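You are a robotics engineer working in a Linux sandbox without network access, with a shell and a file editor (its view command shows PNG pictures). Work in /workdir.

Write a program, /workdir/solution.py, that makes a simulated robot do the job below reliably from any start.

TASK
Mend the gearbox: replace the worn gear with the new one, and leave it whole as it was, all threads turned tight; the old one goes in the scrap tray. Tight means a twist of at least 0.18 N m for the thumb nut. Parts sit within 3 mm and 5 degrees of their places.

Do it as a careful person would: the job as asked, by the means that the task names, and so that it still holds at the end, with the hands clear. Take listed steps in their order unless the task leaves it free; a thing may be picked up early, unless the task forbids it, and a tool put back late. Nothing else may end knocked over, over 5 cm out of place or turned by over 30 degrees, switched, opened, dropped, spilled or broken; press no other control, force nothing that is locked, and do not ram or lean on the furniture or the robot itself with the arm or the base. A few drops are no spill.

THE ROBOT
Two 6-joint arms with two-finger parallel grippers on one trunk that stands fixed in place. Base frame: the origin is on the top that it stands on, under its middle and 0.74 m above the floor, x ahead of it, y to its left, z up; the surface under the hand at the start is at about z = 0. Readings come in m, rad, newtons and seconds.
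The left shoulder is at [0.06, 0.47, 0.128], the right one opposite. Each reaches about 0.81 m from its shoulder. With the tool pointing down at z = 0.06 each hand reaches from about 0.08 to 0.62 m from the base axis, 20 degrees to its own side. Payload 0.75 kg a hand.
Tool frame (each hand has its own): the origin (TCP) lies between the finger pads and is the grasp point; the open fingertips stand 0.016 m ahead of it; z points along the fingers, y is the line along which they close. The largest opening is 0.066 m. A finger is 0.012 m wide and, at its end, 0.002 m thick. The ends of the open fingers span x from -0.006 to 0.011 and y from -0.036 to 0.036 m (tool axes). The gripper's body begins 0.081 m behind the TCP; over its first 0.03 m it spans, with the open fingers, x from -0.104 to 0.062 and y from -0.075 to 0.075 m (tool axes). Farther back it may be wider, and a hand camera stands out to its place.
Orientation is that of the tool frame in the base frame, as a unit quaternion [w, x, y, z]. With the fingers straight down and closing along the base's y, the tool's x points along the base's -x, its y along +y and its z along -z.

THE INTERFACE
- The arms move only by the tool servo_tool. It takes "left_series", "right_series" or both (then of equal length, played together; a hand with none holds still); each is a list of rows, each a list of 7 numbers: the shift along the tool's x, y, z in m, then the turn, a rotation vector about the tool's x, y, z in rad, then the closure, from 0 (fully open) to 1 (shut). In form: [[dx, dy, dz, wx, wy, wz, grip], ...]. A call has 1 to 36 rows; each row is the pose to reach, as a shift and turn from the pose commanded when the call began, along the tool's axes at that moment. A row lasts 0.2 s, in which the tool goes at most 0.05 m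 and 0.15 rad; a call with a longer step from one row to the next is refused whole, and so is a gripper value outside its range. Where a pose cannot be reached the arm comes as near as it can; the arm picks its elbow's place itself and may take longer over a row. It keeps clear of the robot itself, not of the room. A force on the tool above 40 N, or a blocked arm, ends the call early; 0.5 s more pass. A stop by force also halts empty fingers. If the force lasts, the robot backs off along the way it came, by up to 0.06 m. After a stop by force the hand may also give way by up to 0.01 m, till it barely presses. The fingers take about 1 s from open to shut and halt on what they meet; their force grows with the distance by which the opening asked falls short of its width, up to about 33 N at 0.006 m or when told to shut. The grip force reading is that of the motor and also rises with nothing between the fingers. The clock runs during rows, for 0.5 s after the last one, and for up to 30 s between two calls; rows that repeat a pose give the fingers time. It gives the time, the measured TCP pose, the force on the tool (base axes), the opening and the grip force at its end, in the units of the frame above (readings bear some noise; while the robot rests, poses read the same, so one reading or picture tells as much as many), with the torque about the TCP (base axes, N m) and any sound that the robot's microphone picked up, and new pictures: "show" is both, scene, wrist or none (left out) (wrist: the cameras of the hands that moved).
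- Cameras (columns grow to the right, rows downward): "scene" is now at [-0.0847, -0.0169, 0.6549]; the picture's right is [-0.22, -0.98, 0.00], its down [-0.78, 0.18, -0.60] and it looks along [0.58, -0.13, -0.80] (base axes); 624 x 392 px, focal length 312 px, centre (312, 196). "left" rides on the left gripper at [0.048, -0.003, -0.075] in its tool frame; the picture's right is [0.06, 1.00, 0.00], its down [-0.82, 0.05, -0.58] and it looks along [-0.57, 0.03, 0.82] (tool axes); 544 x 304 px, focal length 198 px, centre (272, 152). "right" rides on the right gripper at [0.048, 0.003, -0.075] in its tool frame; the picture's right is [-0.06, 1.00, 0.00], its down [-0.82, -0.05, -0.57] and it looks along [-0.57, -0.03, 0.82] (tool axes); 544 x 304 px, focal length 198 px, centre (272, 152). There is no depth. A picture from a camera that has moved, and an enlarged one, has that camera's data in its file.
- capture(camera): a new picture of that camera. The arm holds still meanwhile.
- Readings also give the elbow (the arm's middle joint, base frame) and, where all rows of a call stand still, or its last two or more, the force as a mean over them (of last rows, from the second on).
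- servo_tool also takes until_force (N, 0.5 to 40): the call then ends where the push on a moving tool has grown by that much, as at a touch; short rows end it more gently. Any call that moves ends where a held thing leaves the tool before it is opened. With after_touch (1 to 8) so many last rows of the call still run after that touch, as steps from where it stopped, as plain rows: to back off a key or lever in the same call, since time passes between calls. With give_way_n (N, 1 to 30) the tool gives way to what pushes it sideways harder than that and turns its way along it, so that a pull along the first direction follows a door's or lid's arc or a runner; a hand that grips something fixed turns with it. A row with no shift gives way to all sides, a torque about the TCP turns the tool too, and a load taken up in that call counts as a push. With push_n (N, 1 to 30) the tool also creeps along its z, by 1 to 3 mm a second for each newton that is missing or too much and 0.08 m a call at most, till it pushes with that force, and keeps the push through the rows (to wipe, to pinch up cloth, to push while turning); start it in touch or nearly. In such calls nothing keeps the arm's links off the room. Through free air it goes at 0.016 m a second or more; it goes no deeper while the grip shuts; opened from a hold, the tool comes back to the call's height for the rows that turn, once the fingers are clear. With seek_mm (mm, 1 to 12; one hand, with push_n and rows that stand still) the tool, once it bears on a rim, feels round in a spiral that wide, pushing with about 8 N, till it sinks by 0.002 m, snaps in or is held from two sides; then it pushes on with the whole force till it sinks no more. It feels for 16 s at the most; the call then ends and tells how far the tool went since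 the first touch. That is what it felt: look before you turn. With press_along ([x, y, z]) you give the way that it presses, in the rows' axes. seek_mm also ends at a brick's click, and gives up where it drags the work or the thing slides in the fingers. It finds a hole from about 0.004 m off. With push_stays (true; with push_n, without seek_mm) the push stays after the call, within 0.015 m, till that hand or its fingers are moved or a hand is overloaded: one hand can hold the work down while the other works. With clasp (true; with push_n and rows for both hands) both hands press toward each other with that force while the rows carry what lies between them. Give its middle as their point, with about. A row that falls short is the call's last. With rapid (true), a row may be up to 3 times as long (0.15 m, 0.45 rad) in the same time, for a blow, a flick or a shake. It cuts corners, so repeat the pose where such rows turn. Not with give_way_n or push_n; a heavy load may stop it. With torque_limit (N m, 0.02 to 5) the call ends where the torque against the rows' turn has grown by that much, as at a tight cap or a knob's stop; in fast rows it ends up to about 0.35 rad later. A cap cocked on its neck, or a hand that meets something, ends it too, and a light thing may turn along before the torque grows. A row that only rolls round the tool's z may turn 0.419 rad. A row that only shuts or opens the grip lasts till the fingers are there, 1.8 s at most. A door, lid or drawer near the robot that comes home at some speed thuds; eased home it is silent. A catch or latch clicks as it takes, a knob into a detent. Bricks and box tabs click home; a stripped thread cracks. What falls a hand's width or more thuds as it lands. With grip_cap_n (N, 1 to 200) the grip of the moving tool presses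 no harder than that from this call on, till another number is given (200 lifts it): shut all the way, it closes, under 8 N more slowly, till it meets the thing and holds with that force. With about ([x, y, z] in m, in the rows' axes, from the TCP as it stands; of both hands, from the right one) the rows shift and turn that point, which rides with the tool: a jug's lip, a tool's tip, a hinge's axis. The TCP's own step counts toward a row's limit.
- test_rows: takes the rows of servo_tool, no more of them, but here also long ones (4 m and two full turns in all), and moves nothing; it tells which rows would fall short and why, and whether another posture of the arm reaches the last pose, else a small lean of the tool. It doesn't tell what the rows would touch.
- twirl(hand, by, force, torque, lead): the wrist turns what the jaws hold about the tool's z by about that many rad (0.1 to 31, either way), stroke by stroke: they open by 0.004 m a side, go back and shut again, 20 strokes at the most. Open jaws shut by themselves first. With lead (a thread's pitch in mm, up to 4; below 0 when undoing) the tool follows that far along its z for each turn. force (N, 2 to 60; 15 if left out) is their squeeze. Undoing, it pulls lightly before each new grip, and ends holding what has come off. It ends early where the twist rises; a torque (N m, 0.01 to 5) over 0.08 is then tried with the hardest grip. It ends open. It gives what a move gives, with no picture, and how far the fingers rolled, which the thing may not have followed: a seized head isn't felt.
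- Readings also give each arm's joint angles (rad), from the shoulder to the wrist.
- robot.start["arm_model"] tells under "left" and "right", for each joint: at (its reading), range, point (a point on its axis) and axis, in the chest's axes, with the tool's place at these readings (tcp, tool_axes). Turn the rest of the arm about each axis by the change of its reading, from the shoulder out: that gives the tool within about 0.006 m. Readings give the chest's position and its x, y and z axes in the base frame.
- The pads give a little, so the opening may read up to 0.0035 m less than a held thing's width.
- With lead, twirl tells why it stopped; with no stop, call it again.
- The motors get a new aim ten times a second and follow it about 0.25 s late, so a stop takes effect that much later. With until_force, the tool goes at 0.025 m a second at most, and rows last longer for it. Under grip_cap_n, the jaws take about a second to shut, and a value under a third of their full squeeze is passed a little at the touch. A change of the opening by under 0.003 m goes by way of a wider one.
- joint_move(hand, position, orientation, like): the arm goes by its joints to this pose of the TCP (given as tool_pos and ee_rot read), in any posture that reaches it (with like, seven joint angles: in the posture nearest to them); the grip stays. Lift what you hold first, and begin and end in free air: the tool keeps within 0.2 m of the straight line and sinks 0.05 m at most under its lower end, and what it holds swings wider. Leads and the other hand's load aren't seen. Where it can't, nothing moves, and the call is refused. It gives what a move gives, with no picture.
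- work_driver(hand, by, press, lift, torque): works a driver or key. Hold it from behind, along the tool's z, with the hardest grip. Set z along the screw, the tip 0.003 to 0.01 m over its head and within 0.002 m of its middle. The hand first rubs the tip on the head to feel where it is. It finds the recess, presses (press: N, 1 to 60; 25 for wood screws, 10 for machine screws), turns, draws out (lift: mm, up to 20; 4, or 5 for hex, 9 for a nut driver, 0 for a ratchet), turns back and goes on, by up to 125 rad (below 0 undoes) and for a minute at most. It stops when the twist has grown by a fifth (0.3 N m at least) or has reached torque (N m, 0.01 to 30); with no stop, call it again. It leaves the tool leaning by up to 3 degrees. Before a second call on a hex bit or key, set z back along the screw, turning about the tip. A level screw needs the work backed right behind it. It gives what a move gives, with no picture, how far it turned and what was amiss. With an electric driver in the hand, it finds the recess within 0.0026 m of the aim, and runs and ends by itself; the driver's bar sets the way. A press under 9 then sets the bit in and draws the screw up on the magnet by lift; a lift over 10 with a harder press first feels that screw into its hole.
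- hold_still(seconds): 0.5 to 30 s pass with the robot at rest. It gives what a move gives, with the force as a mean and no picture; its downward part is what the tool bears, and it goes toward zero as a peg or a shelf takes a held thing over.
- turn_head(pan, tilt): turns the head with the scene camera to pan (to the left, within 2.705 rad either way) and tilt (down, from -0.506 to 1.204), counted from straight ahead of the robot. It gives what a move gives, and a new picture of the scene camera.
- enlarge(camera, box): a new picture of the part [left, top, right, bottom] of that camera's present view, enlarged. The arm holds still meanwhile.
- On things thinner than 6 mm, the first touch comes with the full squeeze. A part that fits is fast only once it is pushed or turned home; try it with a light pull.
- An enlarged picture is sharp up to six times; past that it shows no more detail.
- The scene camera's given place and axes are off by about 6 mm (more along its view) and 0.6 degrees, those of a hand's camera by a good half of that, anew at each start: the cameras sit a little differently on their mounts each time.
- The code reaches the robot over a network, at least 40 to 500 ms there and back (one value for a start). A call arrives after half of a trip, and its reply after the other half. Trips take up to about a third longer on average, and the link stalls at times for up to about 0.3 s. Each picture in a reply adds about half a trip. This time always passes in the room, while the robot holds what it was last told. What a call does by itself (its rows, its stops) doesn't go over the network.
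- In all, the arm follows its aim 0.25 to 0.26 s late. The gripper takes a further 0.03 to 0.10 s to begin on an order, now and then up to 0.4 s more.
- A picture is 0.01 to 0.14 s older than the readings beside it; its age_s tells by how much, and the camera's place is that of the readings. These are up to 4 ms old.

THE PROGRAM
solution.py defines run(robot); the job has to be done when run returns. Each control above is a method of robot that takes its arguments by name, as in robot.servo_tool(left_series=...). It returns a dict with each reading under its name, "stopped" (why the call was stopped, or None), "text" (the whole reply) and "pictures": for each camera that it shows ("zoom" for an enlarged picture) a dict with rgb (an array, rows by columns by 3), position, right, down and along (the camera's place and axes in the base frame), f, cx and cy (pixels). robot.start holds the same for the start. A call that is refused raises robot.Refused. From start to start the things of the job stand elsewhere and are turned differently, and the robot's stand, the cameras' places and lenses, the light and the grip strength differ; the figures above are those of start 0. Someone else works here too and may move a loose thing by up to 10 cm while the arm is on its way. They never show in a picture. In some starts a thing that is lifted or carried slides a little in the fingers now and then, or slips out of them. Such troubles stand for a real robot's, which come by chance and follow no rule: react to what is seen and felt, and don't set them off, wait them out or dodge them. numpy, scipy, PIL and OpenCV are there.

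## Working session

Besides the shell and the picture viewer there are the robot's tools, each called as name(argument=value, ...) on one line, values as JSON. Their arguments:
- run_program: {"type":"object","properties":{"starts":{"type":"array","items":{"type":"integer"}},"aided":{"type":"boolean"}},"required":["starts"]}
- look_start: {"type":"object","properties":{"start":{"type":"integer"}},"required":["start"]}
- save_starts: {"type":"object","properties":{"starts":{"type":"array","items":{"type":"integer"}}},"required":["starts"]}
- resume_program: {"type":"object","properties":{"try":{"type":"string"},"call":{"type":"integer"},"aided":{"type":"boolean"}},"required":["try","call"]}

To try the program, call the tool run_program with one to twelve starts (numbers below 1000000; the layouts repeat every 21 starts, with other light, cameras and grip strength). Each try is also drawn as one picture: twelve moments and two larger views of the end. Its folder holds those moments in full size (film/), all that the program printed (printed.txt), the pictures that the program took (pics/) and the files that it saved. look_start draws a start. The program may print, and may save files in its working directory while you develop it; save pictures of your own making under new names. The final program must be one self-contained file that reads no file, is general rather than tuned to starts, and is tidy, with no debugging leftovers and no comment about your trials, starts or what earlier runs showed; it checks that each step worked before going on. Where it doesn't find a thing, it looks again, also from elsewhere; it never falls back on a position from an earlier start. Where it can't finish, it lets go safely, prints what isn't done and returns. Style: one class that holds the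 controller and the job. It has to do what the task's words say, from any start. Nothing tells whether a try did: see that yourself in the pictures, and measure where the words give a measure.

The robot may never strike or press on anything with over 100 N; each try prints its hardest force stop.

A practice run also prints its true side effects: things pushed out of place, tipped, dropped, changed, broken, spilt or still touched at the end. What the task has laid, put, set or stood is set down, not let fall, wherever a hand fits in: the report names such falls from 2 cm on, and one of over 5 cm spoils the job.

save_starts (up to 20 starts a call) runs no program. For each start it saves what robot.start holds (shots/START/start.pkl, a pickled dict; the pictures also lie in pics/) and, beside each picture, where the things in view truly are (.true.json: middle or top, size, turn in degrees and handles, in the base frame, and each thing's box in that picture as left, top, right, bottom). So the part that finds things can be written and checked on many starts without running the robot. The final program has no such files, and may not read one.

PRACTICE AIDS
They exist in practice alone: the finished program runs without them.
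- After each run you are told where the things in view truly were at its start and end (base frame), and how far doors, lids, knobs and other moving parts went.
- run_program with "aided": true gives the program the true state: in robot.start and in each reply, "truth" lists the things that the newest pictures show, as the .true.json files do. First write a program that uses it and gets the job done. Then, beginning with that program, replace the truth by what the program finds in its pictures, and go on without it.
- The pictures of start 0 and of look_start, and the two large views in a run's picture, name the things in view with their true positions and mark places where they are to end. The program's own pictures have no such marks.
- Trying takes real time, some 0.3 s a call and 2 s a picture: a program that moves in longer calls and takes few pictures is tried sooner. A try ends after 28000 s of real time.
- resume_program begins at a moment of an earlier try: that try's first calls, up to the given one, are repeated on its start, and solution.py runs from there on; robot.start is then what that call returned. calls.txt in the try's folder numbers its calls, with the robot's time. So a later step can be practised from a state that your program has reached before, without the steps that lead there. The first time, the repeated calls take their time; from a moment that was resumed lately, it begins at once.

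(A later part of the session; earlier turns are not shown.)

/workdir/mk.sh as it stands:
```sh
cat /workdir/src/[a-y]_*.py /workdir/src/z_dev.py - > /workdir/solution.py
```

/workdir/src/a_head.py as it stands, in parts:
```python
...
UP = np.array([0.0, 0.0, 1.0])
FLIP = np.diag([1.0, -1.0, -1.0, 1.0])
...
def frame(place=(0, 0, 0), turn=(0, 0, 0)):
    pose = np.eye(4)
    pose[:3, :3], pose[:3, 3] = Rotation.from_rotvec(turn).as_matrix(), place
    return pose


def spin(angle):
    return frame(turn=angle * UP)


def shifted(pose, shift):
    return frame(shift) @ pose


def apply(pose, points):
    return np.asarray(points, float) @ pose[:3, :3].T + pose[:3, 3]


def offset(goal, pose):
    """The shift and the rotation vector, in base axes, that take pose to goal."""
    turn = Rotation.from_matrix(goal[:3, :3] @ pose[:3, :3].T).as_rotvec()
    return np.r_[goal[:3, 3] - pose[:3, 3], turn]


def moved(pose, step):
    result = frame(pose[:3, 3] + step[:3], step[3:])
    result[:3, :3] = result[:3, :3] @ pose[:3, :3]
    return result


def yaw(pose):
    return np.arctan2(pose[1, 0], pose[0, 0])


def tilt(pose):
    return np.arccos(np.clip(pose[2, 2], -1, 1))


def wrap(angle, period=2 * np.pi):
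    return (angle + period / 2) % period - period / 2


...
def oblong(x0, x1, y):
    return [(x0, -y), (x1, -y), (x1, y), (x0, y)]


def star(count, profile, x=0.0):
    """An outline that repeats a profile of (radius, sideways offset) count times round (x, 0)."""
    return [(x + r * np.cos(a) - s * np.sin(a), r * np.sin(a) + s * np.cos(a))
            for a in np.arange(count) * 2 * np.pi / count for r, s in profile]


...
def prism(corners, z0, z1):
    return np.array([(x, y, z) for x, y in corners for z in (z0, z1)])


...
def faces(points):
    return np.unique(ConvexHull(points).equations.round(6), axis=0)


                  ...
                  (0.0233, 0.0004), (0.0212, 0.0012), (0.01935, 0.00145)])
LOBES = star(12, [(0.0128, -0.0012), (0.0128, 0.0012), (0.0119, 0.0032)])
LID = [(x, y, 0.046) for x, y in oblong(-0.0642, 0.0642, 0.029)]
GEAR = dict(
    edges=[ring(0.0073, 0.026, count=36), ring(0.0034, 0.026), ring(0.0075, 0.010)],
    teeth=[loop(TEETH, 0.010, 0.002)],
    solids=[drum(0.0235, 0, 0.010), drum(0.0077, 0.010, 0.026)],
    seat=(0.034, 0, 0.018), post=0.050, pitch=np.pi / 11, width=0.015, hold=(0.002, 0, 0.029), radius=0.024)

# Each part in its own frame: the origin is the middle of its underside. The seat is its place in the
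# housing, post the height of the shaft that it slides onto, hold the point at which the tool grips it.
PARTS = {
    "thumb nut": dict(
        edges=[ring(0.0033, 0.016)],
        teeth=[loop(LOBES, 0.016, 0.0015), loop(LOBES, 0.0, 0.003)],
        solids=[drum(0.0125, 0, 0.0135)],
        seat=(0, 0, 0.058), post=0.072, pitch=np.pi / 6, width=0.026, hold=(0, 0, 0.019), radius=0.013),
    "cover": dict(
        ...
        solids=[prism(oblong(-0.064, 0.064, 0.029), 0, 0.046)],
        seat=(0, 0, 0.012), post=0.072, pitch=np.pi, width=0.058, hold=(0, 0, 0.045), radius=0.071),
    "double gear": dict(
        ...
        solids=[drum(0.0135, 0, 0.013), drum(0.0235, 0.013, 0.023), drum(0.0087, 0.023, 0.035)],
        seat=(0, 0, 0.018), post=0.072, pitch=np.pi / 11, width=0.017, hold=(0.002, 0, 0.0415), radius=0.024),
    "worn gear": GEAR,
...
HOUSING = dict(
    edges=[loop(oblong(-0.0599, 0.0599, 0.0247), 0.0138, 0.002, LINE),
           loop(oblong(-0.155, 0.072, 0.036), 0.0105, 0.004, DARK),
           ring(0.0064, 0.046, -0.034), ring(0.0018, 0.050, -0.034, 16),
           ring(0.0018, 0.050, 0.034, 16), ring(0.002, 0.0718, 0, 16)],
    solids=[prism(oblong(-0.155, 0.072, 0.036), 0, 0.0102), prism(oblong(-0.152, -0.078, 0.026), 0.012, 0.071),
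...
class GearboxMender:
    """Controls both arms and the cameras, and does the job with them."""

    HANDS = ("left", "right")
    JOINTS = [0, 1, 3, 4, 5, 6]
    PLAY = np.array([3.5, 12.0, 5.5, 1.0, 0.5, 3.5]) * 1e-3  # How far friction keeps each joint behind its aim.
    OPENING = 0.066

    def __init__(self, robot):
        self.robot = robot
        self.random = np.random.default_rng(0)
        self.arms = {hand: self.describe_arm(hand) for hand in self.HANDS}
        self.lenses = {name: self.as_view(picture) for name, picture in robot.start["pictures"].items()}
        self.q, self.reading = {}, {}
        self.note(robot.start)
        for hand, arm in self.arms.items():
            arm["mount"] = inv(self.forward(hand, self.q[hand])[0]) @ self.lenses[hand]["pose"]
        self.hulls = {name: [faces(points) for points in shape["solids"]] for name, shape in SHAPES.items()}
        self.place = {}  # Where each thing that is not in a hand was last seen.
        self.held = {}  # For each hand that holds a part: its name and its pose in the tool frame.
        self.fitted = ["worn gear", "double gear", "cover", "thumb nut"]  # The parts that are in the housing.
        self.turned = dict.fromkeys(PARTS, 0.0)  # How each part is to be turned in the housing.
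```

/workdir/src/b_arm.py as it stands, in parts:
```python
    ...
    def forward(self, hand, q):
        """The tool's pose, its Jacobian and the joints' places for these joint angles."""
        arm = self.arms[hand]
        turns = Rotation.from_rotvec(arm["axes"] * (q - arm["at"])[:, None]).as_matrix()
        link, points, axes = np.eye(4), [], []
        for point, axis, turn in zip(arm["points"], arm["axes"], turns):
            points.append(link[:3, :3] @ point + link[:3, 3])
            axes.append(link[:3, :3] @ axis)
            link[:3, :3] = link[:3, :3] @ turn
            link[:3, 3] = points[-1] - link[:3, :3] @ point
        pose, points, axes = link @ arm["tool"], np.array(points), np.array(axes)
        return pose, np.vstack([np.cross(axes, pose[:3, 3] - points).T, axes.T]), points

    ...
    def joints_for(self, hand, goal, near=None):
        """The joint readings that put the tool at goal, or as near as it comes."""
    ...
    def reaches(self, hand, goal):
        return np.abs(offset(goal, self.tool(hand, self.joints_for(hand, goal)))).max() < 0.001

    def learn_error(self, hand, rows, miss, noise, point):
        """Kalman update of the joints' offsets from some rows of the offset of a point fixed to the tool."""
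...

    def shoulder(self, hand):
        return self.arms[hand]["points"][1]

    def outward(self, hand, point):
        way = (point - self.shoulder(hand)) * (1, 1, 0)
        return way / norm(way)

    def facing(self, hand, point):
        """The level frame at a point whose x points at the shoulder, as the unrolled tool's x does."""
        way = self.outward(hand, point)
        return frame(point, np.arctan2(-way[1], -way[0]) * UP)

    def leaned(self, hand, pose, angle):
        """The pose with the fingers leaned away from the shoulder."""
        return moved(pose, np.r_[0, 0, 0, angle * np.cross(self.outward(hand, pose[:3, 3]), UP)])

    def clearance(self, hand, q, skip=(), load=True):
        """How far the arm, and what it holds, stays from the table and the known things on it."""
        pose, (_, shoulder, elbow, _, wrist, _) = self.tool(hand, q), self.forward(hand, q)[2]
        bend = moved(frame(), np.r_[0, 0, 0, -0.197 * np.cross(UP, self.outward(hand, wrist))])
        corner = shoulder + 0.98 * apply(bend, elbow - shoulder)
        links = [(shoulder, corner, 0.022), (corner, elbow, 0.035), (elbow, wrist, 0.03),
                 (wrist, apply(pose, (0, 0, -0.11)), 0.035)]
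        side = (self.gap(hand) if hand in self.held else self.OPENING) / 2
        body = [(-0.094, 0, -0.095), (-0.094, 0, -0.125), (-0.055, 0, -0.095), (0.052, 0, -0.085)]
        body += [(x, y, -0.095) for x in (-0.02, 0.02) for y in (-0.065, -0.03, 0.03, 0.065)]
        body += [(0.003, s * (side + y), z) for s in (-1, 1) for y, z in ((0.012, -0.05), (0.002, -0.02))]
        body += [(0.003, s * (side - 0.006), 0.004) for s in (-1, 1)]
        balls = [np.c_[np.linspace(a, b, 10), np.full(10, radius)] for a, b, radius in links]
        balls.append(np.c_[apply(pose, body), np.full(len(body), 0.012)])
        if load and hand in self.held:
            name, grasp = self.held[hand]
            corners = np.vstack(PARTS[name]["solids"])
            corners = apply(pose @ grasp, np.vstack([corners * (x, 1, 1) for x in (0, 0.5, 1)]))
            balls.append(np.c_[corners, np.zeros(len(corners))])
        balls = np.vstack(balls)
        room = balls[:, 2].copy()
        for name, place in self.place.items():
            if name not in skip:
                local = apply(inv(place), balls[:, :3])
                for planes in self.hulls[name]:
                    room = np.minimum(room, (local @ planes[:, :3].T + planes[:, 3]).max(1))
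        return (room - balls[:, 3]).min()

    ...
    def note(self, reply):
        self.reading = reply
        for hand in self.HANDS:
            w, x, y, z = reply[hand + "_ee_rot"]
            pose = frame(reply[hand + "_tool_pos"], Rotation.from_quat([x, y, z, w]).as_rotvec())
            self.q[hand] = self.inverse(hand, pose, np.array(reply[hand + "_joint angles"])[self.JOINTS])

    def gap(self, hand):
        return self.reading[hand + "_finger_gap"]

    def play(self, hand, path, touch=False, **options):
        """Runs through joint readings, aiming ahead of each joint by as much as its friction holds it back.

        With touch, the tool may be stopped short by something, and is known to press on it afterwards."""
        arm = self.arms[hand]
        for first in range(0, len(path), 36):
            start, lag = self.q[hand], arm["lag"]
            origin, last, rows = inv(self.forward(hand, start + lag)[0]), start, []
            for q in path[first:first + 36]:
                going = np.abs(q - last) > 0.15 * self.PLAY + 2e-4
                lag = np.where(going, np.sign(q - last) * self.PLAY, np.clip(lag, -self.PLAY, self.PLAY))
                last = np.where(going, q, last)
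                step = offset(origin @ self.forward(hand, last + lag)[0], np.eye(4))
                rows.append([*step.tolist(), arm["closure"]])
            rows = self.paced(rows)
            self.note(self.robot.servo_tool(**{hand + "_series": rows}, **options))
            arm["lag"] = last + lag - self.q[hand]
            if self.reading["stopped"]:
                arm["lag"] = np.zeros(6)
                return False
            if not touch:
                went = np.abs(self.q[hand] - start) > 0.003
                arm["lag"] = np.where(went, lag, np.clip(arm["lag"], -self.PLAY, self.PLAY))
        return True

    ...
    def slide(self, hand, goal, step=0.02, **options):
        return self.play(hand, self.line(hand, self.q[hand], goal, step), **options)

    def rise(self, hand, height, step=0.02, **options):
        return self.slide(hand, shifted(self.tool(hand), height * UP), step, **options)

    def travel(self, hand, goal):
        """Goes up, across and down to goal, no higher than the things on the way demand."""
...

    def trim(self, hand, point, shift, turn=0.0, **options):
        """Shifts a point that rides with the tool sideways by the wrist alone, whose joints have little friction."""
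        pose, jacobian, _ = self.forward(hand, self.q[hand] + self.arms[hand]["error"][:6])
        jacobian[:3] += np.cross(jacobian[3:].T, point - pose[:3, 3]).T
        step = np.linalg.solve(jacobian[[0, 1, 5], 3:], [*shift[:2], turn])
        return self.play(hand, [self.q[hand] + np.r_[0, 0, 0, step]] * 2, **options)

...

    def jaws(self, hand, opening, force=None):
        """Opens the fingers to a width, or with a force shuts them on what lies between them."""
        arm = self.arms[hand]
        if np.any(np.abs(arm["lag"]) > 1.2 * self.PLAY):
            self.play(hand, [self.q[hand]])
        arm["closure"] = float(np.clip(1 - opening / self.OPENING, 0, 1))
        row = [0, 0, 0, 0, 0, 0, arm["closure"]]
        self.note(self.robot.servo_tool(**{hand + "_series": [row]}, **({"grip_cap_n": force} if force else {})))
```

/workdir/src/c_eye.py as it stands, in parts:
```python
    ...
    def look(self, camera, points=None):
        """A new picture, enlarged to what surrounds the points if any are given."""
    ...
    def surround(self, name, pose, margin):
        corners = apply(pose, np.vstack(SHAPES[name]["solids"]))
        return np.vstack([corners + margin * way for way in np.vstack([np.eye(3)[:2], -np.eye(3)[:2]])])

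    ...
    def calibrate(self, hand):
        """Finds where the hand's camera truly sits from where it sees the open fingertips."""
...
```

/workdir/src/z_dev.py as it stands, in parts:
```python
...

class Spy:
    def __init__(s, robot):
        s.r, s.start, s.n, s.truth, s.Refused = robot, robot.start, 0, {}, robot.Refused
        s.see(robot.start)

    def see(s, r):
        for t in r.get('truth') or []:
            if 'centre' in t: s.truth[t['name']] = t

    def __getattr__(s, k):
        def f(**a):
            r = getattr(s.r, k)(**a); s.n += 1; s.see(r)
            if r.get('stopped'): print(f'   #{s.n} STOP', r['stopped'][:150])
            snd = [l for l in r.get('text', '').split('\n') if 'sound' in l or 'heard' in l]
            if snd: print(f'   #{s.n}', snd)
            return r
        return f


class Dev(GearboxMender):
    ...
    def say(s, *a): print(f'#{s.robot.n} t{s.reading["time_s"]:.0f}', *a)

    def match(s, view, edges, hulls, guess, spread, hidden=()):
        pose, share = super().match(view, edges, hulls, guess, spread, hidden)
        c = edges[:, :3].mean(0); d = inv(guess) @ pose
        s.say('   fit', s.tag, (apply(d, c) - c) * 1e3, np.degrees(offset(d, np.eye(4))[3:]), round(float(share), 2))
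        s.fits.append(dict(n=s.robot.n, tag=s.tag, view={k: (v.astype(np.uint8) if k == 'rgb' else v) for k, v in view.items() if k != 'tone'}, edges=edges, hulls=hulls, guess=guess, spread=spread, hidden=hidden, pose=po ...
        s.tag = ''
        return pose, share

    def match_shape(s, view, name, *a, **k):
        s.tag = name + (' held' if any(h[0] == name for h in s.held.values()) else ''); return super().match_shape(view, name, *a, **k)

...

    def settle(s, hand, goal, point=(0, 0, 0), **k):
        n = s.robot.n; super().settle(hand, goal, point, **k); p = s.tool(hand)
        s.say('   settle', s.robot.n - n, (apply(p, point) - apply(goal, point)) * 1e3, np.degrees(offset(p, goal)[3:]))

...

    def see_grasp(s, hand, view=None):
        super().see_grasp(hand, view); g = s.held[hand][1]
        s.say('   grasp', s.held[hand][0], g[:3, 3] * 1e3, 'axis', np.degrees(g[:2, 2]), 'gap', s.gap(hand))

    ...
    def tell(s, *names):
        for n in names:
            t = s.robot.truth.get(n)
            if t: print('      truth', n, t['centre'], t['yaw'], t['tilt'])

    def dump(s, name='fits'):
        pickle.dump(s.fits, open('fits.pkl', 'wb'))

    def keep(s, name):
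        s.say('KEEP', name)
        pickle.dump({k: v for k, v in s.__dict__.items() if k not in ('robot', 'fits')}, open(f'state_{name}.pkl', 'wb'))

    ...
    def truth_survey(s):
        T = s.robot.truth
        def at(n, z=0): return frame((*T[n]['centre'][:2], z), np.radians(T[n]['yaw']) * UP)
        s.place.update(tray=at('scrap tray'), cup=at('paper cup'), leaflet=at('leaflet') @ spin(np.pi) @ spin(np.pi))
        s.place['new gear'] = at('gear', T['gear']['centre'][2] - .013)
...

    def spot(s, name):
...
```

View /tmp/m.png

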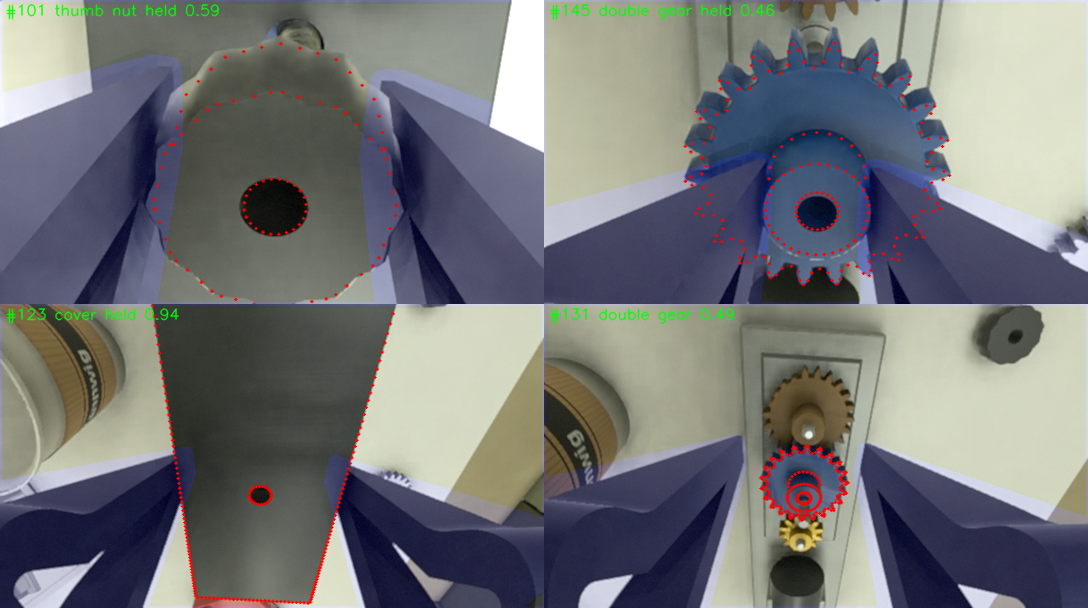

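```bash
cd /workdir && python3 - <<'E'
import re
p='src/b_arm.py'; s=open(p).read()
s=s.replace('''        arm = self.arms[hand]
        for first in range(0, len(path), 36):
            start, lag = self.q[hand], arm["lag"]
            origin, last, rows = inv(self.forward(hand, start + lag)[0]), start, []
''','''        arm, lag = self.arms[hand], np.zeros(6)
        for first in range(0, len(path), 36):
            start = self.q[hand]
            origin, last, rows = inv(self.forward(hand, start + arm["lag"])[0]), start, []
''').replace('np.sign(q - last) * self.PLAY, np.clip(lag, -self.PLAY, self.PLAY))','np.sign(q - last) * self.PLAY, lag)')
a=s.index('    def trim('); b=s.index('    def jaws(')
s=s[:a]+'''    def trim(self, hand, point, shift, turn=0.0, rows=1, **options):
        """Shifts a point that rides with the tool a little, by the outer joints alone, which have little friction.

        A brief roll on the way makes the robot solve its own pose afresh, and so more exactly."""
        pose, jacobian, _ = self.forward(hand, self.q[hand] + self.arms[hand]["error"][:6])
        jacobian[:3] += np.cross(jacobian[3:].T, point - pose[:3, 3]).T
        aims = [0, 1, 2, 5] if shift[2] else [0, 1, 5]
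        step = np.zeros(6)
        step[-len(aims):] = np.linalg.solve(jacobian[aims, -len(aims):], np.r_[shift, 0, 0, turn][aims])
        path = [self.q[hand] + step * (row + 1) / rows + np.eye(6)[5] * 0.04 * ((rows - row) % 2) for row in range(rows)]
        return self.play(hand, path + [self.q[hand] + step], **options)

    def settle(self, hand, goal, point=(0, 0, 0), within=0.0008):
        """Brings the tool to goal, most exactly at a point given in the tool frame."""
        for attempt in range(8):
            pose = self.tool(hand)
            miss, turn = apply(goal, point) - apply(pose, point), offset(goal, pose)[3:]
            miss[2] *= abs(miss[2]) > 0.0015
            if attempt < 2 and (norm(miss[:2]) > 0.004 or abs(miss[2]) > 0.008 or norm(turn[:2]) > 0.025):
                self.slide(hand, goal, 0.012)
            elif norm(miss[:2]) > within or abs(miss[2]) > 0.002 or abs(turn[2]) > 0.02:
                self.trim(hand, apply(pose, point), miss * (1, 1, 0.7), turn[2])
            else:
                break

'''+s[b:]
s=s.replace('''    def leaned(self, hand, pose, angle):
        """The pose with the fingers leaned away from the shoulder."""
        return moved(pose, np.r_[0, 0, 0, angle * np.cross(self.outward(hand, pose[:3, 3]), UP)])
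''','''    def leaned(self, hand, pose, angle):
        """The tool's pose with the fingers leaned away from the shoulder, about their pads."""
        turn = angle * np.cross(self.outward(hand, pose[:3, 3]), UP)
        return moved(pose @ self.PADS, np.r_[0, 0, 0, turn]) @ inv(self.PADS)
''')
open(p,'w').write(s)
p='src/a_head.py'; s=open(p).read()
s=s.replace('np.array([3.5, 12.0, 5.5, 1.0, 0.5, 3.5])','np.array([4.0, 13.0, 4.0, 2.0, 1.5, 4.0])')
s=s.replace('''    OPENING = 0.066
''','''    OPENING = 0.066
    PADS = frame((0.002, 0, 0.010))
''')
s=s.replace('''            arm["mount"] = inv(self.forward(hand, self.q[hand])[0]) @ self.lenses[hand]["pose"]
''','''            arm["mount"] = inv(self.tool(hand)) @ self.lenses[hand]["pose"]
            self.trust_reading(hand)
''')
s=s.replace("LOBES = star(12, [(0.0128, -0.0012), (0.0128, 0.0012), (0.0119, 0.0032)])","LOBES = star(12, [(0.0125, -0.0014), (0.0131, 0), (0.0125, 0.0014), (0.0119, 0.0032)])")
s=s.replace('post=0.050','entry=0.032').replace('seat=(0, 0, 0.058), post=0.072','seat=(0, 0, 0.058), entry=0.014').replace('seat=(0, 0, 0.012), post=0.072','seat=(0, 0, 0.012), entry=0.017').replace('seat=(0, 0, 0.018), post=0.072','seat=(0, 0, 0.018), entry=0.054')
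s=s.replace('''# housing, post the height of the shaft that it slides onto, hold the point at which the tool grips it.''','''# housing, entry the height above that at which its bore meets the shaft, hold the point where the tool grips it.''')
open(p,'w').write(s)
p='src/b_arm.py'; s=open(p).read()
s=s.replace('''    def shoulder(self, hand):''','''    def trust_reading(self, hand):
        """Whatever the tool's true lean, its place is within some millimetres of the reading."""
        place = self.tool(hand)[:3, 3]
        self.learn_error(hand, [0, 1, 2], self.forward(hand, self.q[hand])[0][:3, 3] - place, [0.006] * 3, place)

    def shoulder(self, hand):''')
open(p,'w').write(s)
E
cat > src/e_job.py <<'E'
    # ---------------------------------------------------------------- looking with a hand

    def seat(self, name, height=0.0):
        return self.place["housing"] @ frame(PARTS[name]["seat"] + height * UP, self.turned[name] * UP)

    def set_housing(self, pose):
        self.place["housing"] = pose
        for name, height in self.fitted.items():
            self.place[name] = self.seat(name, height)

    def carried(self, hand):
        return self.tool(hand) @ self.held[hand][1]

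    def load(self, hand):
        """The solids of what the hand holds, in the base frame."""
        if hand not in self.held:
            return []
        return [apply(self.carried(hand), points) for points in PARTS[self.held[hand][0]]["solids"]]

    def level(self, hand, pose, noise=0.012):
        """Learns the arm's error from a thing seen at pose that stands level on the table. Gives its new pose."""
        before, turn = self.tool(hand), np.cross(pose[:3, 2], UP)
        self.learn_error(hand, [2, 3, 4], np.r_[-pose[2, 3], turn[:2]], (0.002, noise, noise), pose[:3, 3])
        self.trust_reading(hand)
        return self.tool(hand) @ inv(before) @ pose

    def match_housing(self, view, spread, hidden=()):
        edges, solids = list(HOUSING["edges"]), []
        for name, height in self.fitted.items():
            seat = PARTS[name]["seat"] + height * UP
            edges += [rows + np.r_[seat, 0, 0, 0, 0] for rows in PARTS[name]["edges"]]
            solids += [points + seat for points in PARTS[name]["solids"]]
        hulls = self.hulls["housing"] + [faces(points) for points in solids]
        return self.match(view, np.vstack(edges), hulls, self.place["housing"], spread, hidden)

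    def see_housing(self, spread=(0.004, 0.003, 0.03, 0.04)):
        view = self.look("left", apply(self.place["housing"], prism(oblong(-0.075, 0.08, 0.042), 0.012, 0.06)))
        fits = []
        for widen in (1, 2.5):
            fits.append(self.match_housing(view, np.multiply(spread, widen), self.load("left")))
            if fits[-1][1] > 0.6:
                break
        pose, share = max(fits, key=lambda fit: fit[1])
        if share < 0.42:
            raise RuntimeError("the housing is not where it was seen")
        self.set_housing(pose)
        return view

    def survey_housing(self, spread=(0.012, 0.008, 0.07, 0.08)):
        """Looks at the whole housing from above and learns the arm's error there."""
        self.travel("left", self.place["housing"] @ frame((0.04, 0, 0.105)) @ FLIP)
        view = self.see_housing(spread)
        pose = self.place["housing"]
        self.set_housing(self.level("left", pose))
        view["pose"] = self.place["housing"] @ inv(pose) @ view["pose"]
        return view

    def see_fitted(self, name, view):
        """Measures a part in the housing. Gives its pose relative to its seat."""
        spread = (0.002, 0.012, 0.02, 0.08 if name == "cover" else PARTS[name]["pitch"] / 2)
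        pose, share = self.match_shape(view, name, self.seat(name, self.fitted[name] + 0.002), spread)
        if share < 0.3:
            raise RuntimeError(f"the {name} is not in the housing")
        return inv(self.seat(name)) @ pose

    def see_part(self, hand, name, spread):
        view = self.look(hand, self.surround(name, self.place[name], 0.006 + spread[0]))
        pose, share = self.match_shape(view, name, self.place[name], spread)
        if share < 0.35:
            raise RuntimeError(f"the {name} is not where it was seen")
        self.place[name] = pose

    def holds(self, hand, name):
        return abs(self.gap(hand) + 0.001 - PARTS[name]["width"]) < 0.004

    def see_grasp(self, hand):
        """Measures how the held part sits in the fingers."""
        name, guess = self.held[hand][0], self.carried(hand)
        if not self.holds(hand, name):
            raise RuntimeError(f"the {name} has left the fingers")
        view = self.look(hand, self.surround(name, guess, 0.005))
        fits = [self.match_shape(view, name, guess, spread)
                for spread in ((0.002, 0.002, 0.03, 0.06), (0.006, 0.006, 0.2, 0.14))]
        pose, share = fits[fits[1][1] > fits[0][1] + 0.05]
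        if share < 0.3:
            raise RuntimeError(f"the {name} does not sit well in the fingers")
        self.held[hand] = name, inv(self.tool(hand)) @ pose

    # ---------------------------------------------------------------- picking and placing

    def grasp_pose(self, hand, name, pose):
        """The tool's pose for gripping a part, with the wrist as little rolled as the part allows."""
        part = PARTS[name]
        toward = self.place["housing"] if name in self.fitted else self.facing(hand, pose[:3, 3])
        turn = yaw(inv(pose) @ toward)
        if name in ("cover", "thumb nut"):
            turn -= wrap(turn, part["pitch"])
        tool = pose @ spin(turn) @ frame(np.multiply(part["hold"], (-1, 0, 1))) @ FLIP
        for angle in np.arange(0, 0.8, 0.05):
            leaned = self.leaned(hand, tool, angle)
            if self.reaches(hand, shifted(leaned, 0.03 * UP + 0.006 * self.outward(hand, tool[:3, 3]))):
                return leaned
        raise RuntimeError(f"the {name} is out of reach")

    def approach(self, hand, name):
        """Looks at a part on the table from close above."""
        self.travel(hand, self.grasp_pose(hand, name, self.place[name]) @ frame((0.035 if name == "cover" else 0.01, 0, -0.05)))
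        self.see_part(hand, name, (0.018, 0.01, 0.1, 0.14))

    def pick(self, hand, name):
        """Grips a part that lies on the table or sits in the housing, and lifts it free."""
        part, fitted = PARTS[name], name in self.fitted
        self.jaws(hand, part["width"] + 0.024)
        if fitted:
            pose = self.see_fitted(name, self.survey_housing())
            self.turned[name] += 0 if name == "cover" else yaw(pose)
            self.set_housing(self.place["housing"])
        else:
            self.approach(hand, name)
        self.travel(hand, shifted(self.grasp_pose(hand, name, self.place[name]), 0.02 * UP))
        for spread in ((0.004, 0.003, 0.03, 0.06), (0.002, 0.002, 0.02, 0.04)):
            if fitted:
                self.see_housing(spread)
            else:
                self.see_part(hand, name, spread)
            self.settle(hand, self.grasp_pose(hand, name, self.place[name]))
        grasp = inv(self.tool(hand)) @ self.place[name]
        grasp[1, 3] = 0
        self.jaws(hand, 0, force=20)
        if not self.holds(hand, name):
            raise RuntimeError(f"the fingers missed the {name}")
        self.held[hand] = name, grasp
        del self.place[name]
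        clear = 0.072 - part["seat"][2] if name == "cover" else part["entry"]
        self.rise(hand, clear + 0.012 - self.fitted.pop(name) if fitted else 0.025, 0.008)
        self.see_grasp(hand)

    def touch_down(self, hand, goal):
        """Lowers what the hand holds to goal and on until it rests on something."""
        for depth in np.arange(0.006, 0.035, 0.005):
            self.slide(hand, shifted(goal, -depth * UP), 0.006, touch=True)
            if self.tool(hand)[2, 3] - (goal[2, 3] - depth) > 0.005:
                return
        raise RuntimeError("no support was felt")

    def release(self, hand, lift=0.03):
        name = self.held[hand][0]
        self.place[name] = self.carried(hand)
        del self.held[hand]
        self.jaws(hand, PARTS[name]["width"] + 0.016)
        self.rise(hand, lift, 0.012)

    def park(self, hand, spot):
        """Stands the held part on the table."""
        name, grasp = self.held[hand]
        goal = self.facing(hand, spot) @ spin(-yaw(inv(grasp))) @ inv(grasp)
        self.travel(hand, shifted(goal, 0.015 * UP))
        self.see_grasp(hand)
        self.touch_down(hand, goal @ grasp @ inv(self.held[hand][1]))
        self.release(hand)
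        self.place[name] = frame((*self.place[name][:2, 3], 0), yaw(self.place[name]) * UP)

    def tray_pose(self, hand, grasp):
        """The tool's pose that lays the worn gear into the tray with most room round the arm, and that room."""
        tray, options = self.place["tray"][:3, 3], [(-1.0, None)]
        corners = apply(grasp, np.vstack(GEAR["solids"]))
        for lean in np.arange(0, 1.0, 0.08):
            for back in (0, 0.015):
                pose = self.leaned(hand, self.facing(hand, tray) @ FLIP, lean)
                middle = tray - back * self.outward(hand, tray) - apply(pose, corners).mean(0)
                pose = shifted(pose, (*middle[:2], 0.004 - apply(pose, corners)[:, 2].min()))
                if self.reaches(hand, shifted(pose, 0.045 * UP)) and tilt(pose @ grasp) < 0.75:
                    room = min(self.clearance(hand, self.joints_for(hand, shifted(pose, height * UP)), ["tray"], False, False)
                               for height in (0, 0.04))
                    options.append((min(room, 0.03) - 0.01 * tilt(pose @ grasp) - 0.2 * back, pose))
        return max(options, key=lambda option: option[0])

    def lay_in_tray(self, hand):
        goal = self.tray_pose(hand, self.held[hand][1])[1]
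        if goal is None:
            raise RuntimeError("the tray is out of reach")
        self.travel(hand, shifted(goal, 0.042 * UP))
        self.see_grasp(hand)
        self.touch_down(hand, goal)
        self.release(hand, 0.04)

    # ---------------------------------------------------------------- the thread

    def roll(self, to, step=0.41, sink=0.0, **options):
        """Rolls the left wrist to a joint reading; a higher one undoes the thread."""
        arm = self.arms["left"]
        turn = (to - self.q["left"][5]) * np.sign(arm["axes"][5] @ arm["tool"][:3, 2])
        shares = np.linspace(0, 1, int(abs(turn) / step) + 2)[1:]
        rows = [[0, 0, sink * share, 0, 0, turn * share, arm["closure"]] for share in shares.tolist()]
        self.note(self.robot.servo_tool(left_series=rows, **options))

    def grip_nut(self, roll, force):
        """Rolls the open hand back, centres it on the stud and grips the nut."""
        self.jaws("left", 0.042)
        self.roll(roll)
        self.set_housing(self.place["housing"])
        turn = yaw(inv(self.place["thumb nut"]) @ self.tool("left"))
        self.settle("left", self.place["thumb nut"] @ frame(PARTS["thumb nut"]["hold"], turn * UP) @ FLIP)
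        self.jaws("left", 0, force=force)
        if not self.holds("left", "thumb nut"):
            raise RuntimeError("the fingers missed the thumb nut")

    def recentre(self):
        self.jaws("left", 0.048)
        self.roll(0)
        self.see_housing((0.005, 0.003, 0.02, 0.15))

    def unscrew(self):
        self.jaws("left", 0.048)
        self.survey_housing()
        self.travel("left", self.place["housing"] @ frame((0, 0, 0.095)) @ FLIP)
        self.see_housing()
        self.settle("left", self.place["housing"] @ frame((0, 0, 0.077)) @ FLIP)
        self.see_housing()
        for stroke in range(8):
            self.grip_nut(-2.9 if stroke else 0, 15)
            self.roll(2.9, 0.41 if stroke else 0.2)
            self.fitted["thumb nut"] = min(0.006, 0.0005 + 0.0009 * stroke)
            if stroke in (0, 3, 7):
                self.recentre()
        self.rise("left", 0.02)

    # ---------------------------------------------------------------- putting parts in

    def height(self):
        """How far the held part is above its seat."""
        return apply(inv(self.seat(self.held["left"][0])), self.carried("left")[:3, 3])[2]

    def over_seat(self, height):
        """The tool's pose that has the held part at this height above its seat."""
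        name, grasp = self.held["left"]
        pose = self.seat(name, height)
        if name != "double gear":
            turn = yaw(inv(self.place["housing"]) @ pose @ inv(grasp))
            pose = pose @ spin(wrap(turn, PARTS[name]["pitch"]) - turn)
        return pose @ inv(grasp)

    def bore(self):
        """The mouth of the held part's bore, in the tool frame."""
        name, grasp = self.held["left"]
        return apply(grasp, (0, 0, 0.043 if name == "cover" else 0))

    def align(self, height):
        """Centres the held part over its shaft."""
        for _ in range(3):
            self.settle("left", self.over_seat(height), self.bore(), 0.0005)
            self.see_grasp("left")
            if self.held["left"][0] != "cover":
                self.see_housing()
            if norm(apply(inv(self.over_seat(self.height())) @ self.tool("left"), self.bore()) - self.bore()) < 0.0009:
                return

    def lower(self, height):
        """Lowers the held part along its shaft, and tells how far it stays above this height."""
        way = (height - self.height()) * self.place["housing"][:3, 2]
        if norm(way) < 0.02:
            self.trim("left", apply(self.tool("left"), self.bore()), way, rows=5, touch=True)
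        else:
            self.slide("left", shifted(self.tool("left"), way), 0.006, touch=True)
        self.report(self.held["left"][0])
        return self.height() - height

    def fit(self, name):
        """Slides the held part onto its shaft, down to its seat."""
        entry = PARTS[name]["entry"]
        self.travel("left", self.over_seat(0.085 - PARTS[name]["seat"][2]))
        self.see_grasp("left")
        if name == "cover":
            self.align(0.04)
        else:
            self.see_housing((0.008, 0.005, 0.04, 0.06))
        for _ in range(4):
            self.align(entry + 0.006)
            if self.lower(entry - 0.011) < 0.007:
                break
        else:
            raise RuntimeError(f"the {name} does not go onto its shaft")
        self.lower(-0.006 if name != "thumb nut" else 0.001)

    def report(self, name):
        pass

E
python3 - <<'E'
p='/workdir/src/a_head.py'; s=open(p).read()
s=s.replace('''self.fitted = ["worn gear", "double gear", "cover", "thumb nut"]  # The parts that are in the housing.''','''self.fitted = dict.fromkeys(["worn gear", "double gear", "cover", "thumb nut"], 0.0)  # Height above the seat.''')
open(p,'w').write(s)
p='/workdir/src/b_arm.py'; s=open(p).read()
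s=s.replace("def clearance(self, hand, q, skip=(), load=True):","def clearance(self, hand, q, skip=(), load=True, tips=True):")
s=s.replace("        body += [(0.003, s * (side - 0.006), 0.004) for s in (-1, 1)]\n","        body += [(0.003, s * (side - 0.006), 0.004) for s in (-1, 1) if tips]\n")
open(p,'w').write(s)
p='/workdir/src/z_dev.py'; s=open(p).read()
s=s.replace("def see_grasp(s, hand, view=None):\n        super().see_grasp(hand, view)","def see_grasp(s, hand):\n        super().see_grasp(hand)")
s=s.replace("def settle(s, hand, goal, point=(0, 0, 0), **k):\n        n = s.robot.n; super().settle(hand, goal, point, **k)","def settle(s, hand, goal, point=(0, 0, 0), *a, **k):\n        n = s.robot.n; super().settle(hand, goal, point, *a, **k)")
s=s.replace("fitted=list(s.fitted)","fitted=dict(s.fitted)")
s=s.replace("class Spy:","LOG = open('log.txt', 'w', buffering=1)\ndef log(*a): print(*a, file=LOG)\n\n\nclass Spy:")
s=s.replace("print(f'","log(f'").replace("print('      truth","log('      truth")
open(p,'w').write(s)
E
sh mk.sh <<'E'
def run(robot):
    s = Dev(robot)
    try:
        s.clear(); s.look('scene'); s.truth_survey()
        s.say('calib', s.calibrate('left'), s.calibrate('right'))
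        s.unscrew(); s.tell('thumb nut', 'gear cover'); s.keep('unscrewed')
        for name in ('thumb nut', 'cover', 'double gear', 'worn gear'):
            s.say('PICK', name); s.pick('left', name); s.tell('drive housing')
            s.park('left', s.spot(name)); s.say('parked', s.place[name][:3, 3] * 1e3); s.keep(name.split()[0])
        s.say(s.arms['left']['error'] * 1e3, s.turned)
        s.turned['new gear'] = s.turned['worn gear']
        for name in ('new gear', 'double gear', 'cover', 'thumb nut'):
            s.say('FIT', name); s.pick('left', name); s.keep('has' + name.split()[0]); s.fit(name); s.keep('low' + name.split()[0]); s.release('left'); s.fitted[name] = .006 * (name == 'thumb nut')
            d = s.see_fitted(name, s.see_housing()); s.say('seen', d[:3, 3] * 1e3, np.degrees(offset(d, np.eye(4))[3:])); s.tell('gear', 'blue double gear', 'gear cover', 'thumb nut'); s.keep('in' + name.split()[0])
    except RuntimeError as e:
        s.say('FAIL', e); print('FAIL', e)
    finally:
        s.dump()
E
```

```text
(no output)
```

run_program(starts=[0,101], aided=true)

```text
start 0: the program crashed; ended at 133 s after 80 calls; force stops 0; side effects: drive nut is still touched; picture: runs/015_start0/film.png
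truly, at the start (base frame, m): gear middle [0.204, 0.034, 0.013], turned -172.0 degrees; gear cover middle [0.389, 0.049, 0.035], turned 135.0 degrees; thumb nut middle [0.389, 0.049, 0.066], turned 135.0 degrees; scrap tray top [0.541, -0.136, 0.004], turned 118.0 degrees; paper cup middle [0.279, -0.039, 0.056], turned 120.0 degrees; leaflet middle [0.202, -0.226, 0.133], turned 136.0 degrees; drive housing middle [0.418, 0.02, 0.036], turned 135.0 degrees; scrap tray middle [0.541, -0.136, 0.014], turned 118.0 degrees
truly, at the end (base frame, m): gear middle [0.204, 0.034, 0.013], turned -172.0 degrees; blue double gear middle [0.389, 0.049, 0.036], turned 135.0 degrees; gear cover middle [0.389, 0.049, 0.035], turned 135.0 degrees; thumb nut middle [0.388, 0.05, 0.094], turned 100.0 degrees; scrap tray top [0.541, -0.136, 0.004], turned 118.0 degrees; drive housing middle [0.418, 0.02, 0.036], turned 135.0 degrees; paper cup middle [0.279, -0.039, 0.056], turned 120.0 degrees; scrap tray middle [0.541, -0.136, 0.014], turned 118.0 degrees; leaflet middle [0.202, -0.226, 0.133], turned 136.0 degrees
Traceback (most recent call last):
  File "solution.py", line 987, in run
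    s.say('PICK', name); s.pick('left', name); s.tell('drive housing')
                         ~~~~~~^^^^^^^^^^^^^^
  File "solution.py", line 723, in pick
    self.see_grasp(hand)
    ~~~~~~~~~~~~~~^^^^^^
  File "solution.py", line 934, in see_grasp
    super().see_grasp(hand); g = s.held[hand][1]
    ~~~~~~~~~~~~~~~~~^^^^^^
  File "solution.py", line 671, in see_grasp
    pose, share = fits[fits[1][1] > fits[0][1] + 0.05]
                  ~~~~^^^^^^^^^^^^^^^^^^^^^^^^^^^^^^^^
TypeError: list indices must be integers or slices, not numpy.bool

start 101: the program crashed; ended at 143 s after 90 calls; force stops 0; side effects: drive nut is still touched; picture: runs/015_start101/film.png
truly, at the start (base frame, m): gear middle [0.267, 0.212, 0.02], turned -47.0 degrees; gear cover middle [0.389, 0.049, 0.035], turned 135.0 degrees; thumb nut middle [0.389, 0.049, 0.066], turned 135.0 degrees; scrap tray top [0.549, -0.146, 0.004], turned 120.0 degrees; paper cup middle [0.279, -0.039, 0.056], turned 120.0 degrees; leaflet middle [0.184, -0.22, 0.133], turned 136.0 degrees; drive housing middle [0.418, 0.02, 0.036], turned 135.0 degrees; scrap tray middle [0.549, -0.146, 0.014], turned 120.0 degrees
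truly, at the end (base frame, m): gear middle [0.267, 0.212, 0.02], turned -47.0 degrees; blue double gear middle [0.389, 0.049, 0.036], turned 135.0 degrees; gear cover middle [0.389, 0.049, 0.035], turned 135.0 degrees; thumb nut middle [0.389, 0.05, 0.087], turned 102.0 degrees; scrap tray top [0.549, -0.146, 0.004], turned 120.0 degrees; drive housing middle [0.418, 0.02, 0.036], turned 135.0 degrees; paper cup middle [0.279, -0.039, 0.056], turned 120.0 degrees; scrap tray middle [0.549, -0.146, 0.014], turned 120.0 degrees; leaflet middle [0.184, -0.22, 0.133], turned 136.0 degrees
Traceback (most recent call last):
  File "solution.py", line 987, in run
    s.say('PICK', name); s.pick('left', name); s.tell('drive housing')
                         ~~~~~~^^^^^^^^^^^^^^
  File "solution.py", line 723, in pick
    self.see_grasp(hand)
    ~~~~~~~~~~~~~~^^^^^^
  File "solution.py", line 934, in see_grasp
    super().see_grasp(hand); g = s.held[hand][1]
    ~~~~~~~~~~~~~~~~~^^^^^^
  File "solution.py", line 671, in see_grasp
    pose, share = fits[fits[1][1] > fits[0][1] + 0.05]
                  ~~~~^^^^^^^^^^^^^^^^^^^^^^^^^^^^^^^^
TypeError: list indices must be integers or slices, not numpy.bool
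```

```bash
cd /workdir && cat runs/015_start0/log.txt | cut -c1-170; sed -i 's/pose, share = fits\[fits\[1\]\[1\] > fits\[0\]\[1\] + 0.05\]/pose, share = fits[1] if fits[1][1] > fits[0][1] + 0.05 else fits[0]/' src/e_job.py solution.py
```

```text
#6 t10    fit  [-6.25  4.04  5.69] [ 0.   -0.05 -0.16] 0.93
#7 t10    fit  [ 5.96 -1.47 -5.6 ] [-0.1   0.07  0.14] 0.54
#7 t10 calib True True
#10 t17    fit housing [ 1.64 -3.28 -1.08] [ 0.15 -0.77  1.49] 0.87
#12 t19    fit housing [ 0.26  0.81 -0.12] [ 0.11  0.11 -0.01] 0.98
#16 t24    settle 4 [-0.08 -0.1  -0.67] [ 0.1  -0.06 -0.36]
#17 t24    fit housing [-0.09  0.02  0.47] [-0.01 -0.03 -0.05] 0.98
#21 t28    settle 2 [ 0.66 -0.11 -0.94] [ 0.01 -0.31  0.11]
#23 t34    roll 2.9 2.894 gap 0.0249 F [-2.2, 3.6, 0.4] T [-0.1, 0.14, -0.03] at [ 2.   -0.44 76.84]
#26 t37    fit housing [ 0.05  0.02 -0.32] [ 0.01  0.15 -0.06] 0.99
#28 t41    settle 0 [ 0.38  0.29 -0.5 ] [ 0.04 -0.28  0.  ]
#30 t46    roll 2.9 2.886 gap 0.0245 F [0.2, -0.4, 2.3] T [0.13, 0.03, -0.05] at [-0.47  0.82 78.  ]
#33 t52    settle 1 [-0.43  0.59  1.5 ] [ 0.29 -0.24 -0.25]
#35 t57    roll 2.9 2.887 gap 0.0245 F [-0.1, -1.2, 2.3] T [0.11, 0.15, -0.05] at [ 0.44  0.16 80.3 ]
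#37 t62    settle 0 [-0.33 -0.31  0.71] [ 0.11 -0.42  0.  ]
#39 t67    roll 2.9 2.881 gap 0.0244 F [0.8, -1.3, 0.3] T [0.11, 0.08, -0.01] at [ 0.02  0.46 79.8 ]
#42 t70    fit housing [ 0.19 -0.04  0.13] [-0.04 -0.14 -0.13] 0.98
#44 t74    settle 0 [ 0.12 -0.09 -0.33] [ 0.09 -0.53  0.  ]
#46 t79    roll 2.9 2.881 gap 0.0246 F [-0.3, 0.9, 0.1] T [0.05, 0.01, -0.03] at [-0.21  0.34 80.46]
#48 t84    settle 0 [-0.09 -0.79 -1.93] [-0.16 -0.57  0.  ]
#50 t90    roll 2.9 2.888 gap 0.0246 F [0.9, -0.2, -0.4] T [0.02, 0.17, -0.03] at [-0.07  0.34 79.46]
#57 t99    settle 5 [-0.08  0.11  1.05] [ 0.42 -0.29 -0.1 ]
#59 t105    roll 2.9 2.886 gap 0.0245 F [-1.3, 0.2, 0.5] T [0.0, 0.13, -0.05] at [-0.48  0.63 83.66]
#64 t112    settle 3 [-0.39  0.31  1.25] [ 0.31 -0.25 -0.36]
#66 t118    roll 2.9 2.894 gap 0.0244 F [0.9, 0.0, 0.1] T [-0.02, -0.04, -0.04] at [ 0.21  0.05 84.35]
#69 t121    fit housing [ 0.01 -0.   -0.03] [-0.04  0.14  0.12] 1.0
      truth thumb nut [0.389, 0.05, 0.072] 100.0 0
      truth gear cover [0.389, 0.049, 0.035] 135.0 0
#70 t122 KEEP unscrewed
#70 t122 PICK thumb nut
#73 t125    fit housing [ 0.09 -0.77 -0.34] [ 0.04 -0.06  0.16] 0.9
#73 t125    fit thumb nut [-0.29 -0.06 -2.36] [-0.03 -0.11  2.72] 0.48
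#75 t127    fit housing [0.2  0.85 0.06] [ 0.13 -0.11 -0.02] 0.99
#76 t129    settle 1 [0.52 0.11 0.18] [-0.06  0.04  0.1 ]
#77 t129    fit housing [0.01 0.11 0.25] [-0.05  0.07 -0.02] 0.99
#77 t129    settle 0 [ 0.67  0.17 -0.06] [-0.04  0.12  0.12]
#80 t133    fit thumb nut held [-3.47 -0.12  2.31] [ 0.02 -0.11  0.26] 0.34
#80 t133    fit thumb nut held [-5.9  -0.04  0.12] [0.23 5.48 1.99] 0.71
```

run_program(starts=[0,101], aided=true)

```text
start 0: the program crashed; ended at 216 s after 137 calls; force stops 0; side effects: drive gear worn is still touched; picture: runs/016_start0/film.png
truly, at the start (base frame, m): gear middle [0.204, 0.034, 0.013], turned -172.0 degrees; gear cover middle [0.389, 0.049, 0.035], turned 135.0 degrees; thumb nut middle [0.389, 0.049, 0.066], turned 135.0 degrees; scrap tray top [0.541, -0.136, 0.004], turned 118.0 degrees; paper cup middle [0.279, -0.039, 0.056], turned 120.0 degrees; leaflet middle [0.202, -0.226, 0.133], turned 136.0 degrees; drive housing middle [0.418, 0.02, 0.036], turned 135.0 degrees; scrap tray middle [0.541, -0.136, 0.014], turned 118.0 degrees
truly, at the end (base frame, m): brass pinion middle [0.413, 0.025, 0.039], turned 135.0 degrees; gear middle [0.204, 0.034, 0.013], turned -172.0 degrees; blue double gear middle [0.151, 0.074, 0.018], turned 100.0 degrees; gear cover middle [0.181, 0.195, 0.023], turned 113.0 degrees; thumb nut middle [0.227, 0.109, 0.008], turned 69.0 degrees; worn gear middle [0.365, 0.074, 0.073], turned 135.0 degrees; scrap tray top [0.541, -0.136, 0.004], turned 118.0 degrees; drive housing middle [0.418, 0.02, 0.036], turned 135.0 degrees; paper cup middle [0.28, -0.041, 0.056], turned 121.0 degrees; scrap tray middle [0.541, -0.136, 0.014], turned 118.0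 degrees; leaflet middle [0.202, -0.226, 0.133], turned 136.0 degrees
Traceback (most recent call last):
  File "solution.py", line 988, in run
    s.park('left', s.spot(name)); s.say('parked', s.place[name][:3, 3] * 1e3); s.keep(name.split()[0])
                   ~~~~~~^^^^^^
  File "solution.py", line 973, in spot
    s.say('spot', name, best[1] * 1e3); return best[1]
                        ~~~~^^^
TypeError: 'NoneType' object is not subscriptable

start 101: the program crashed; ended at 232 s after 151 calls; force stops 0; side effects: drive gear worn is still touched; picture: runs/016_start101/film.png
truly, at the start (base frame, m): gear middle [0.267, 0.212, 0.02], turned -47.0 degrees; gear cover middle [0.389, 0.049, 0.035], turned 135.0 degrees; thumb nut middle [0.389, 0.049, 0.066], turned 135.0 degrees; scrap tray top [0.549, -0.146, 0.004], turned 120.0 degrees; paper cup middle [0.279, -0.039, 0.056], turned 120.0 degrees; leaflet middle [0.184, -0.22, 0.133], turned 136.0 degrees; drive housing middle [0.418, 0.02, 0.036], turned 135.0 degrees; scrap tray middle [0.549, -0.146, 0.014], turned 120.0 degrees
truly, at the end (base frame, m): brass pinion middle [0.413, 0.025, 0.039], turned 135.0 degrees; gear middle [0.267, 0.212, 0.02], turned -47.0 degrees; blue double gear middle [0.153, 0.047, 0.018], turned 104.0 degrees; gear cover middle [0.163, 0.178, 0.023], turned 112.0 degrees; thumb nut middle [0.233, 0.111, 0.008], turned 74.0 degrees; worn gear middle [0.364, 0.075, 0.072], turned 135.0 degrees; scrap tray top [0.549, -0.146, 0.004], turned 120.0 degrees; drive housing middle [0.418, 0.02, 0.036], turned 135.0 degrees; paper cup middle [0.28, -0.039, 0.056], turned 120.0 degrees; scrap tray middle [0.549, -0.146, 0.014], turned 120.0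 degrees; leaflet middle [0.184, -0.22, 0.133], turned 136.0 degrees
Traceback (most recent call last):
  File "solution.py", line 988, in run
    s.park('left', s.spot(name)); s.say('parked', s.place[name][:3, 3] * 1e3); s.keep(name.split()[0])
                   ~~~~~~^^^^^^
  File "solution.py", line 973, in spot
    s.say('spot', name, best[1] * 1e3); return best[1]
                        ~~~~^^^
TypeError: 'NoneType' object is not subscriptable
```

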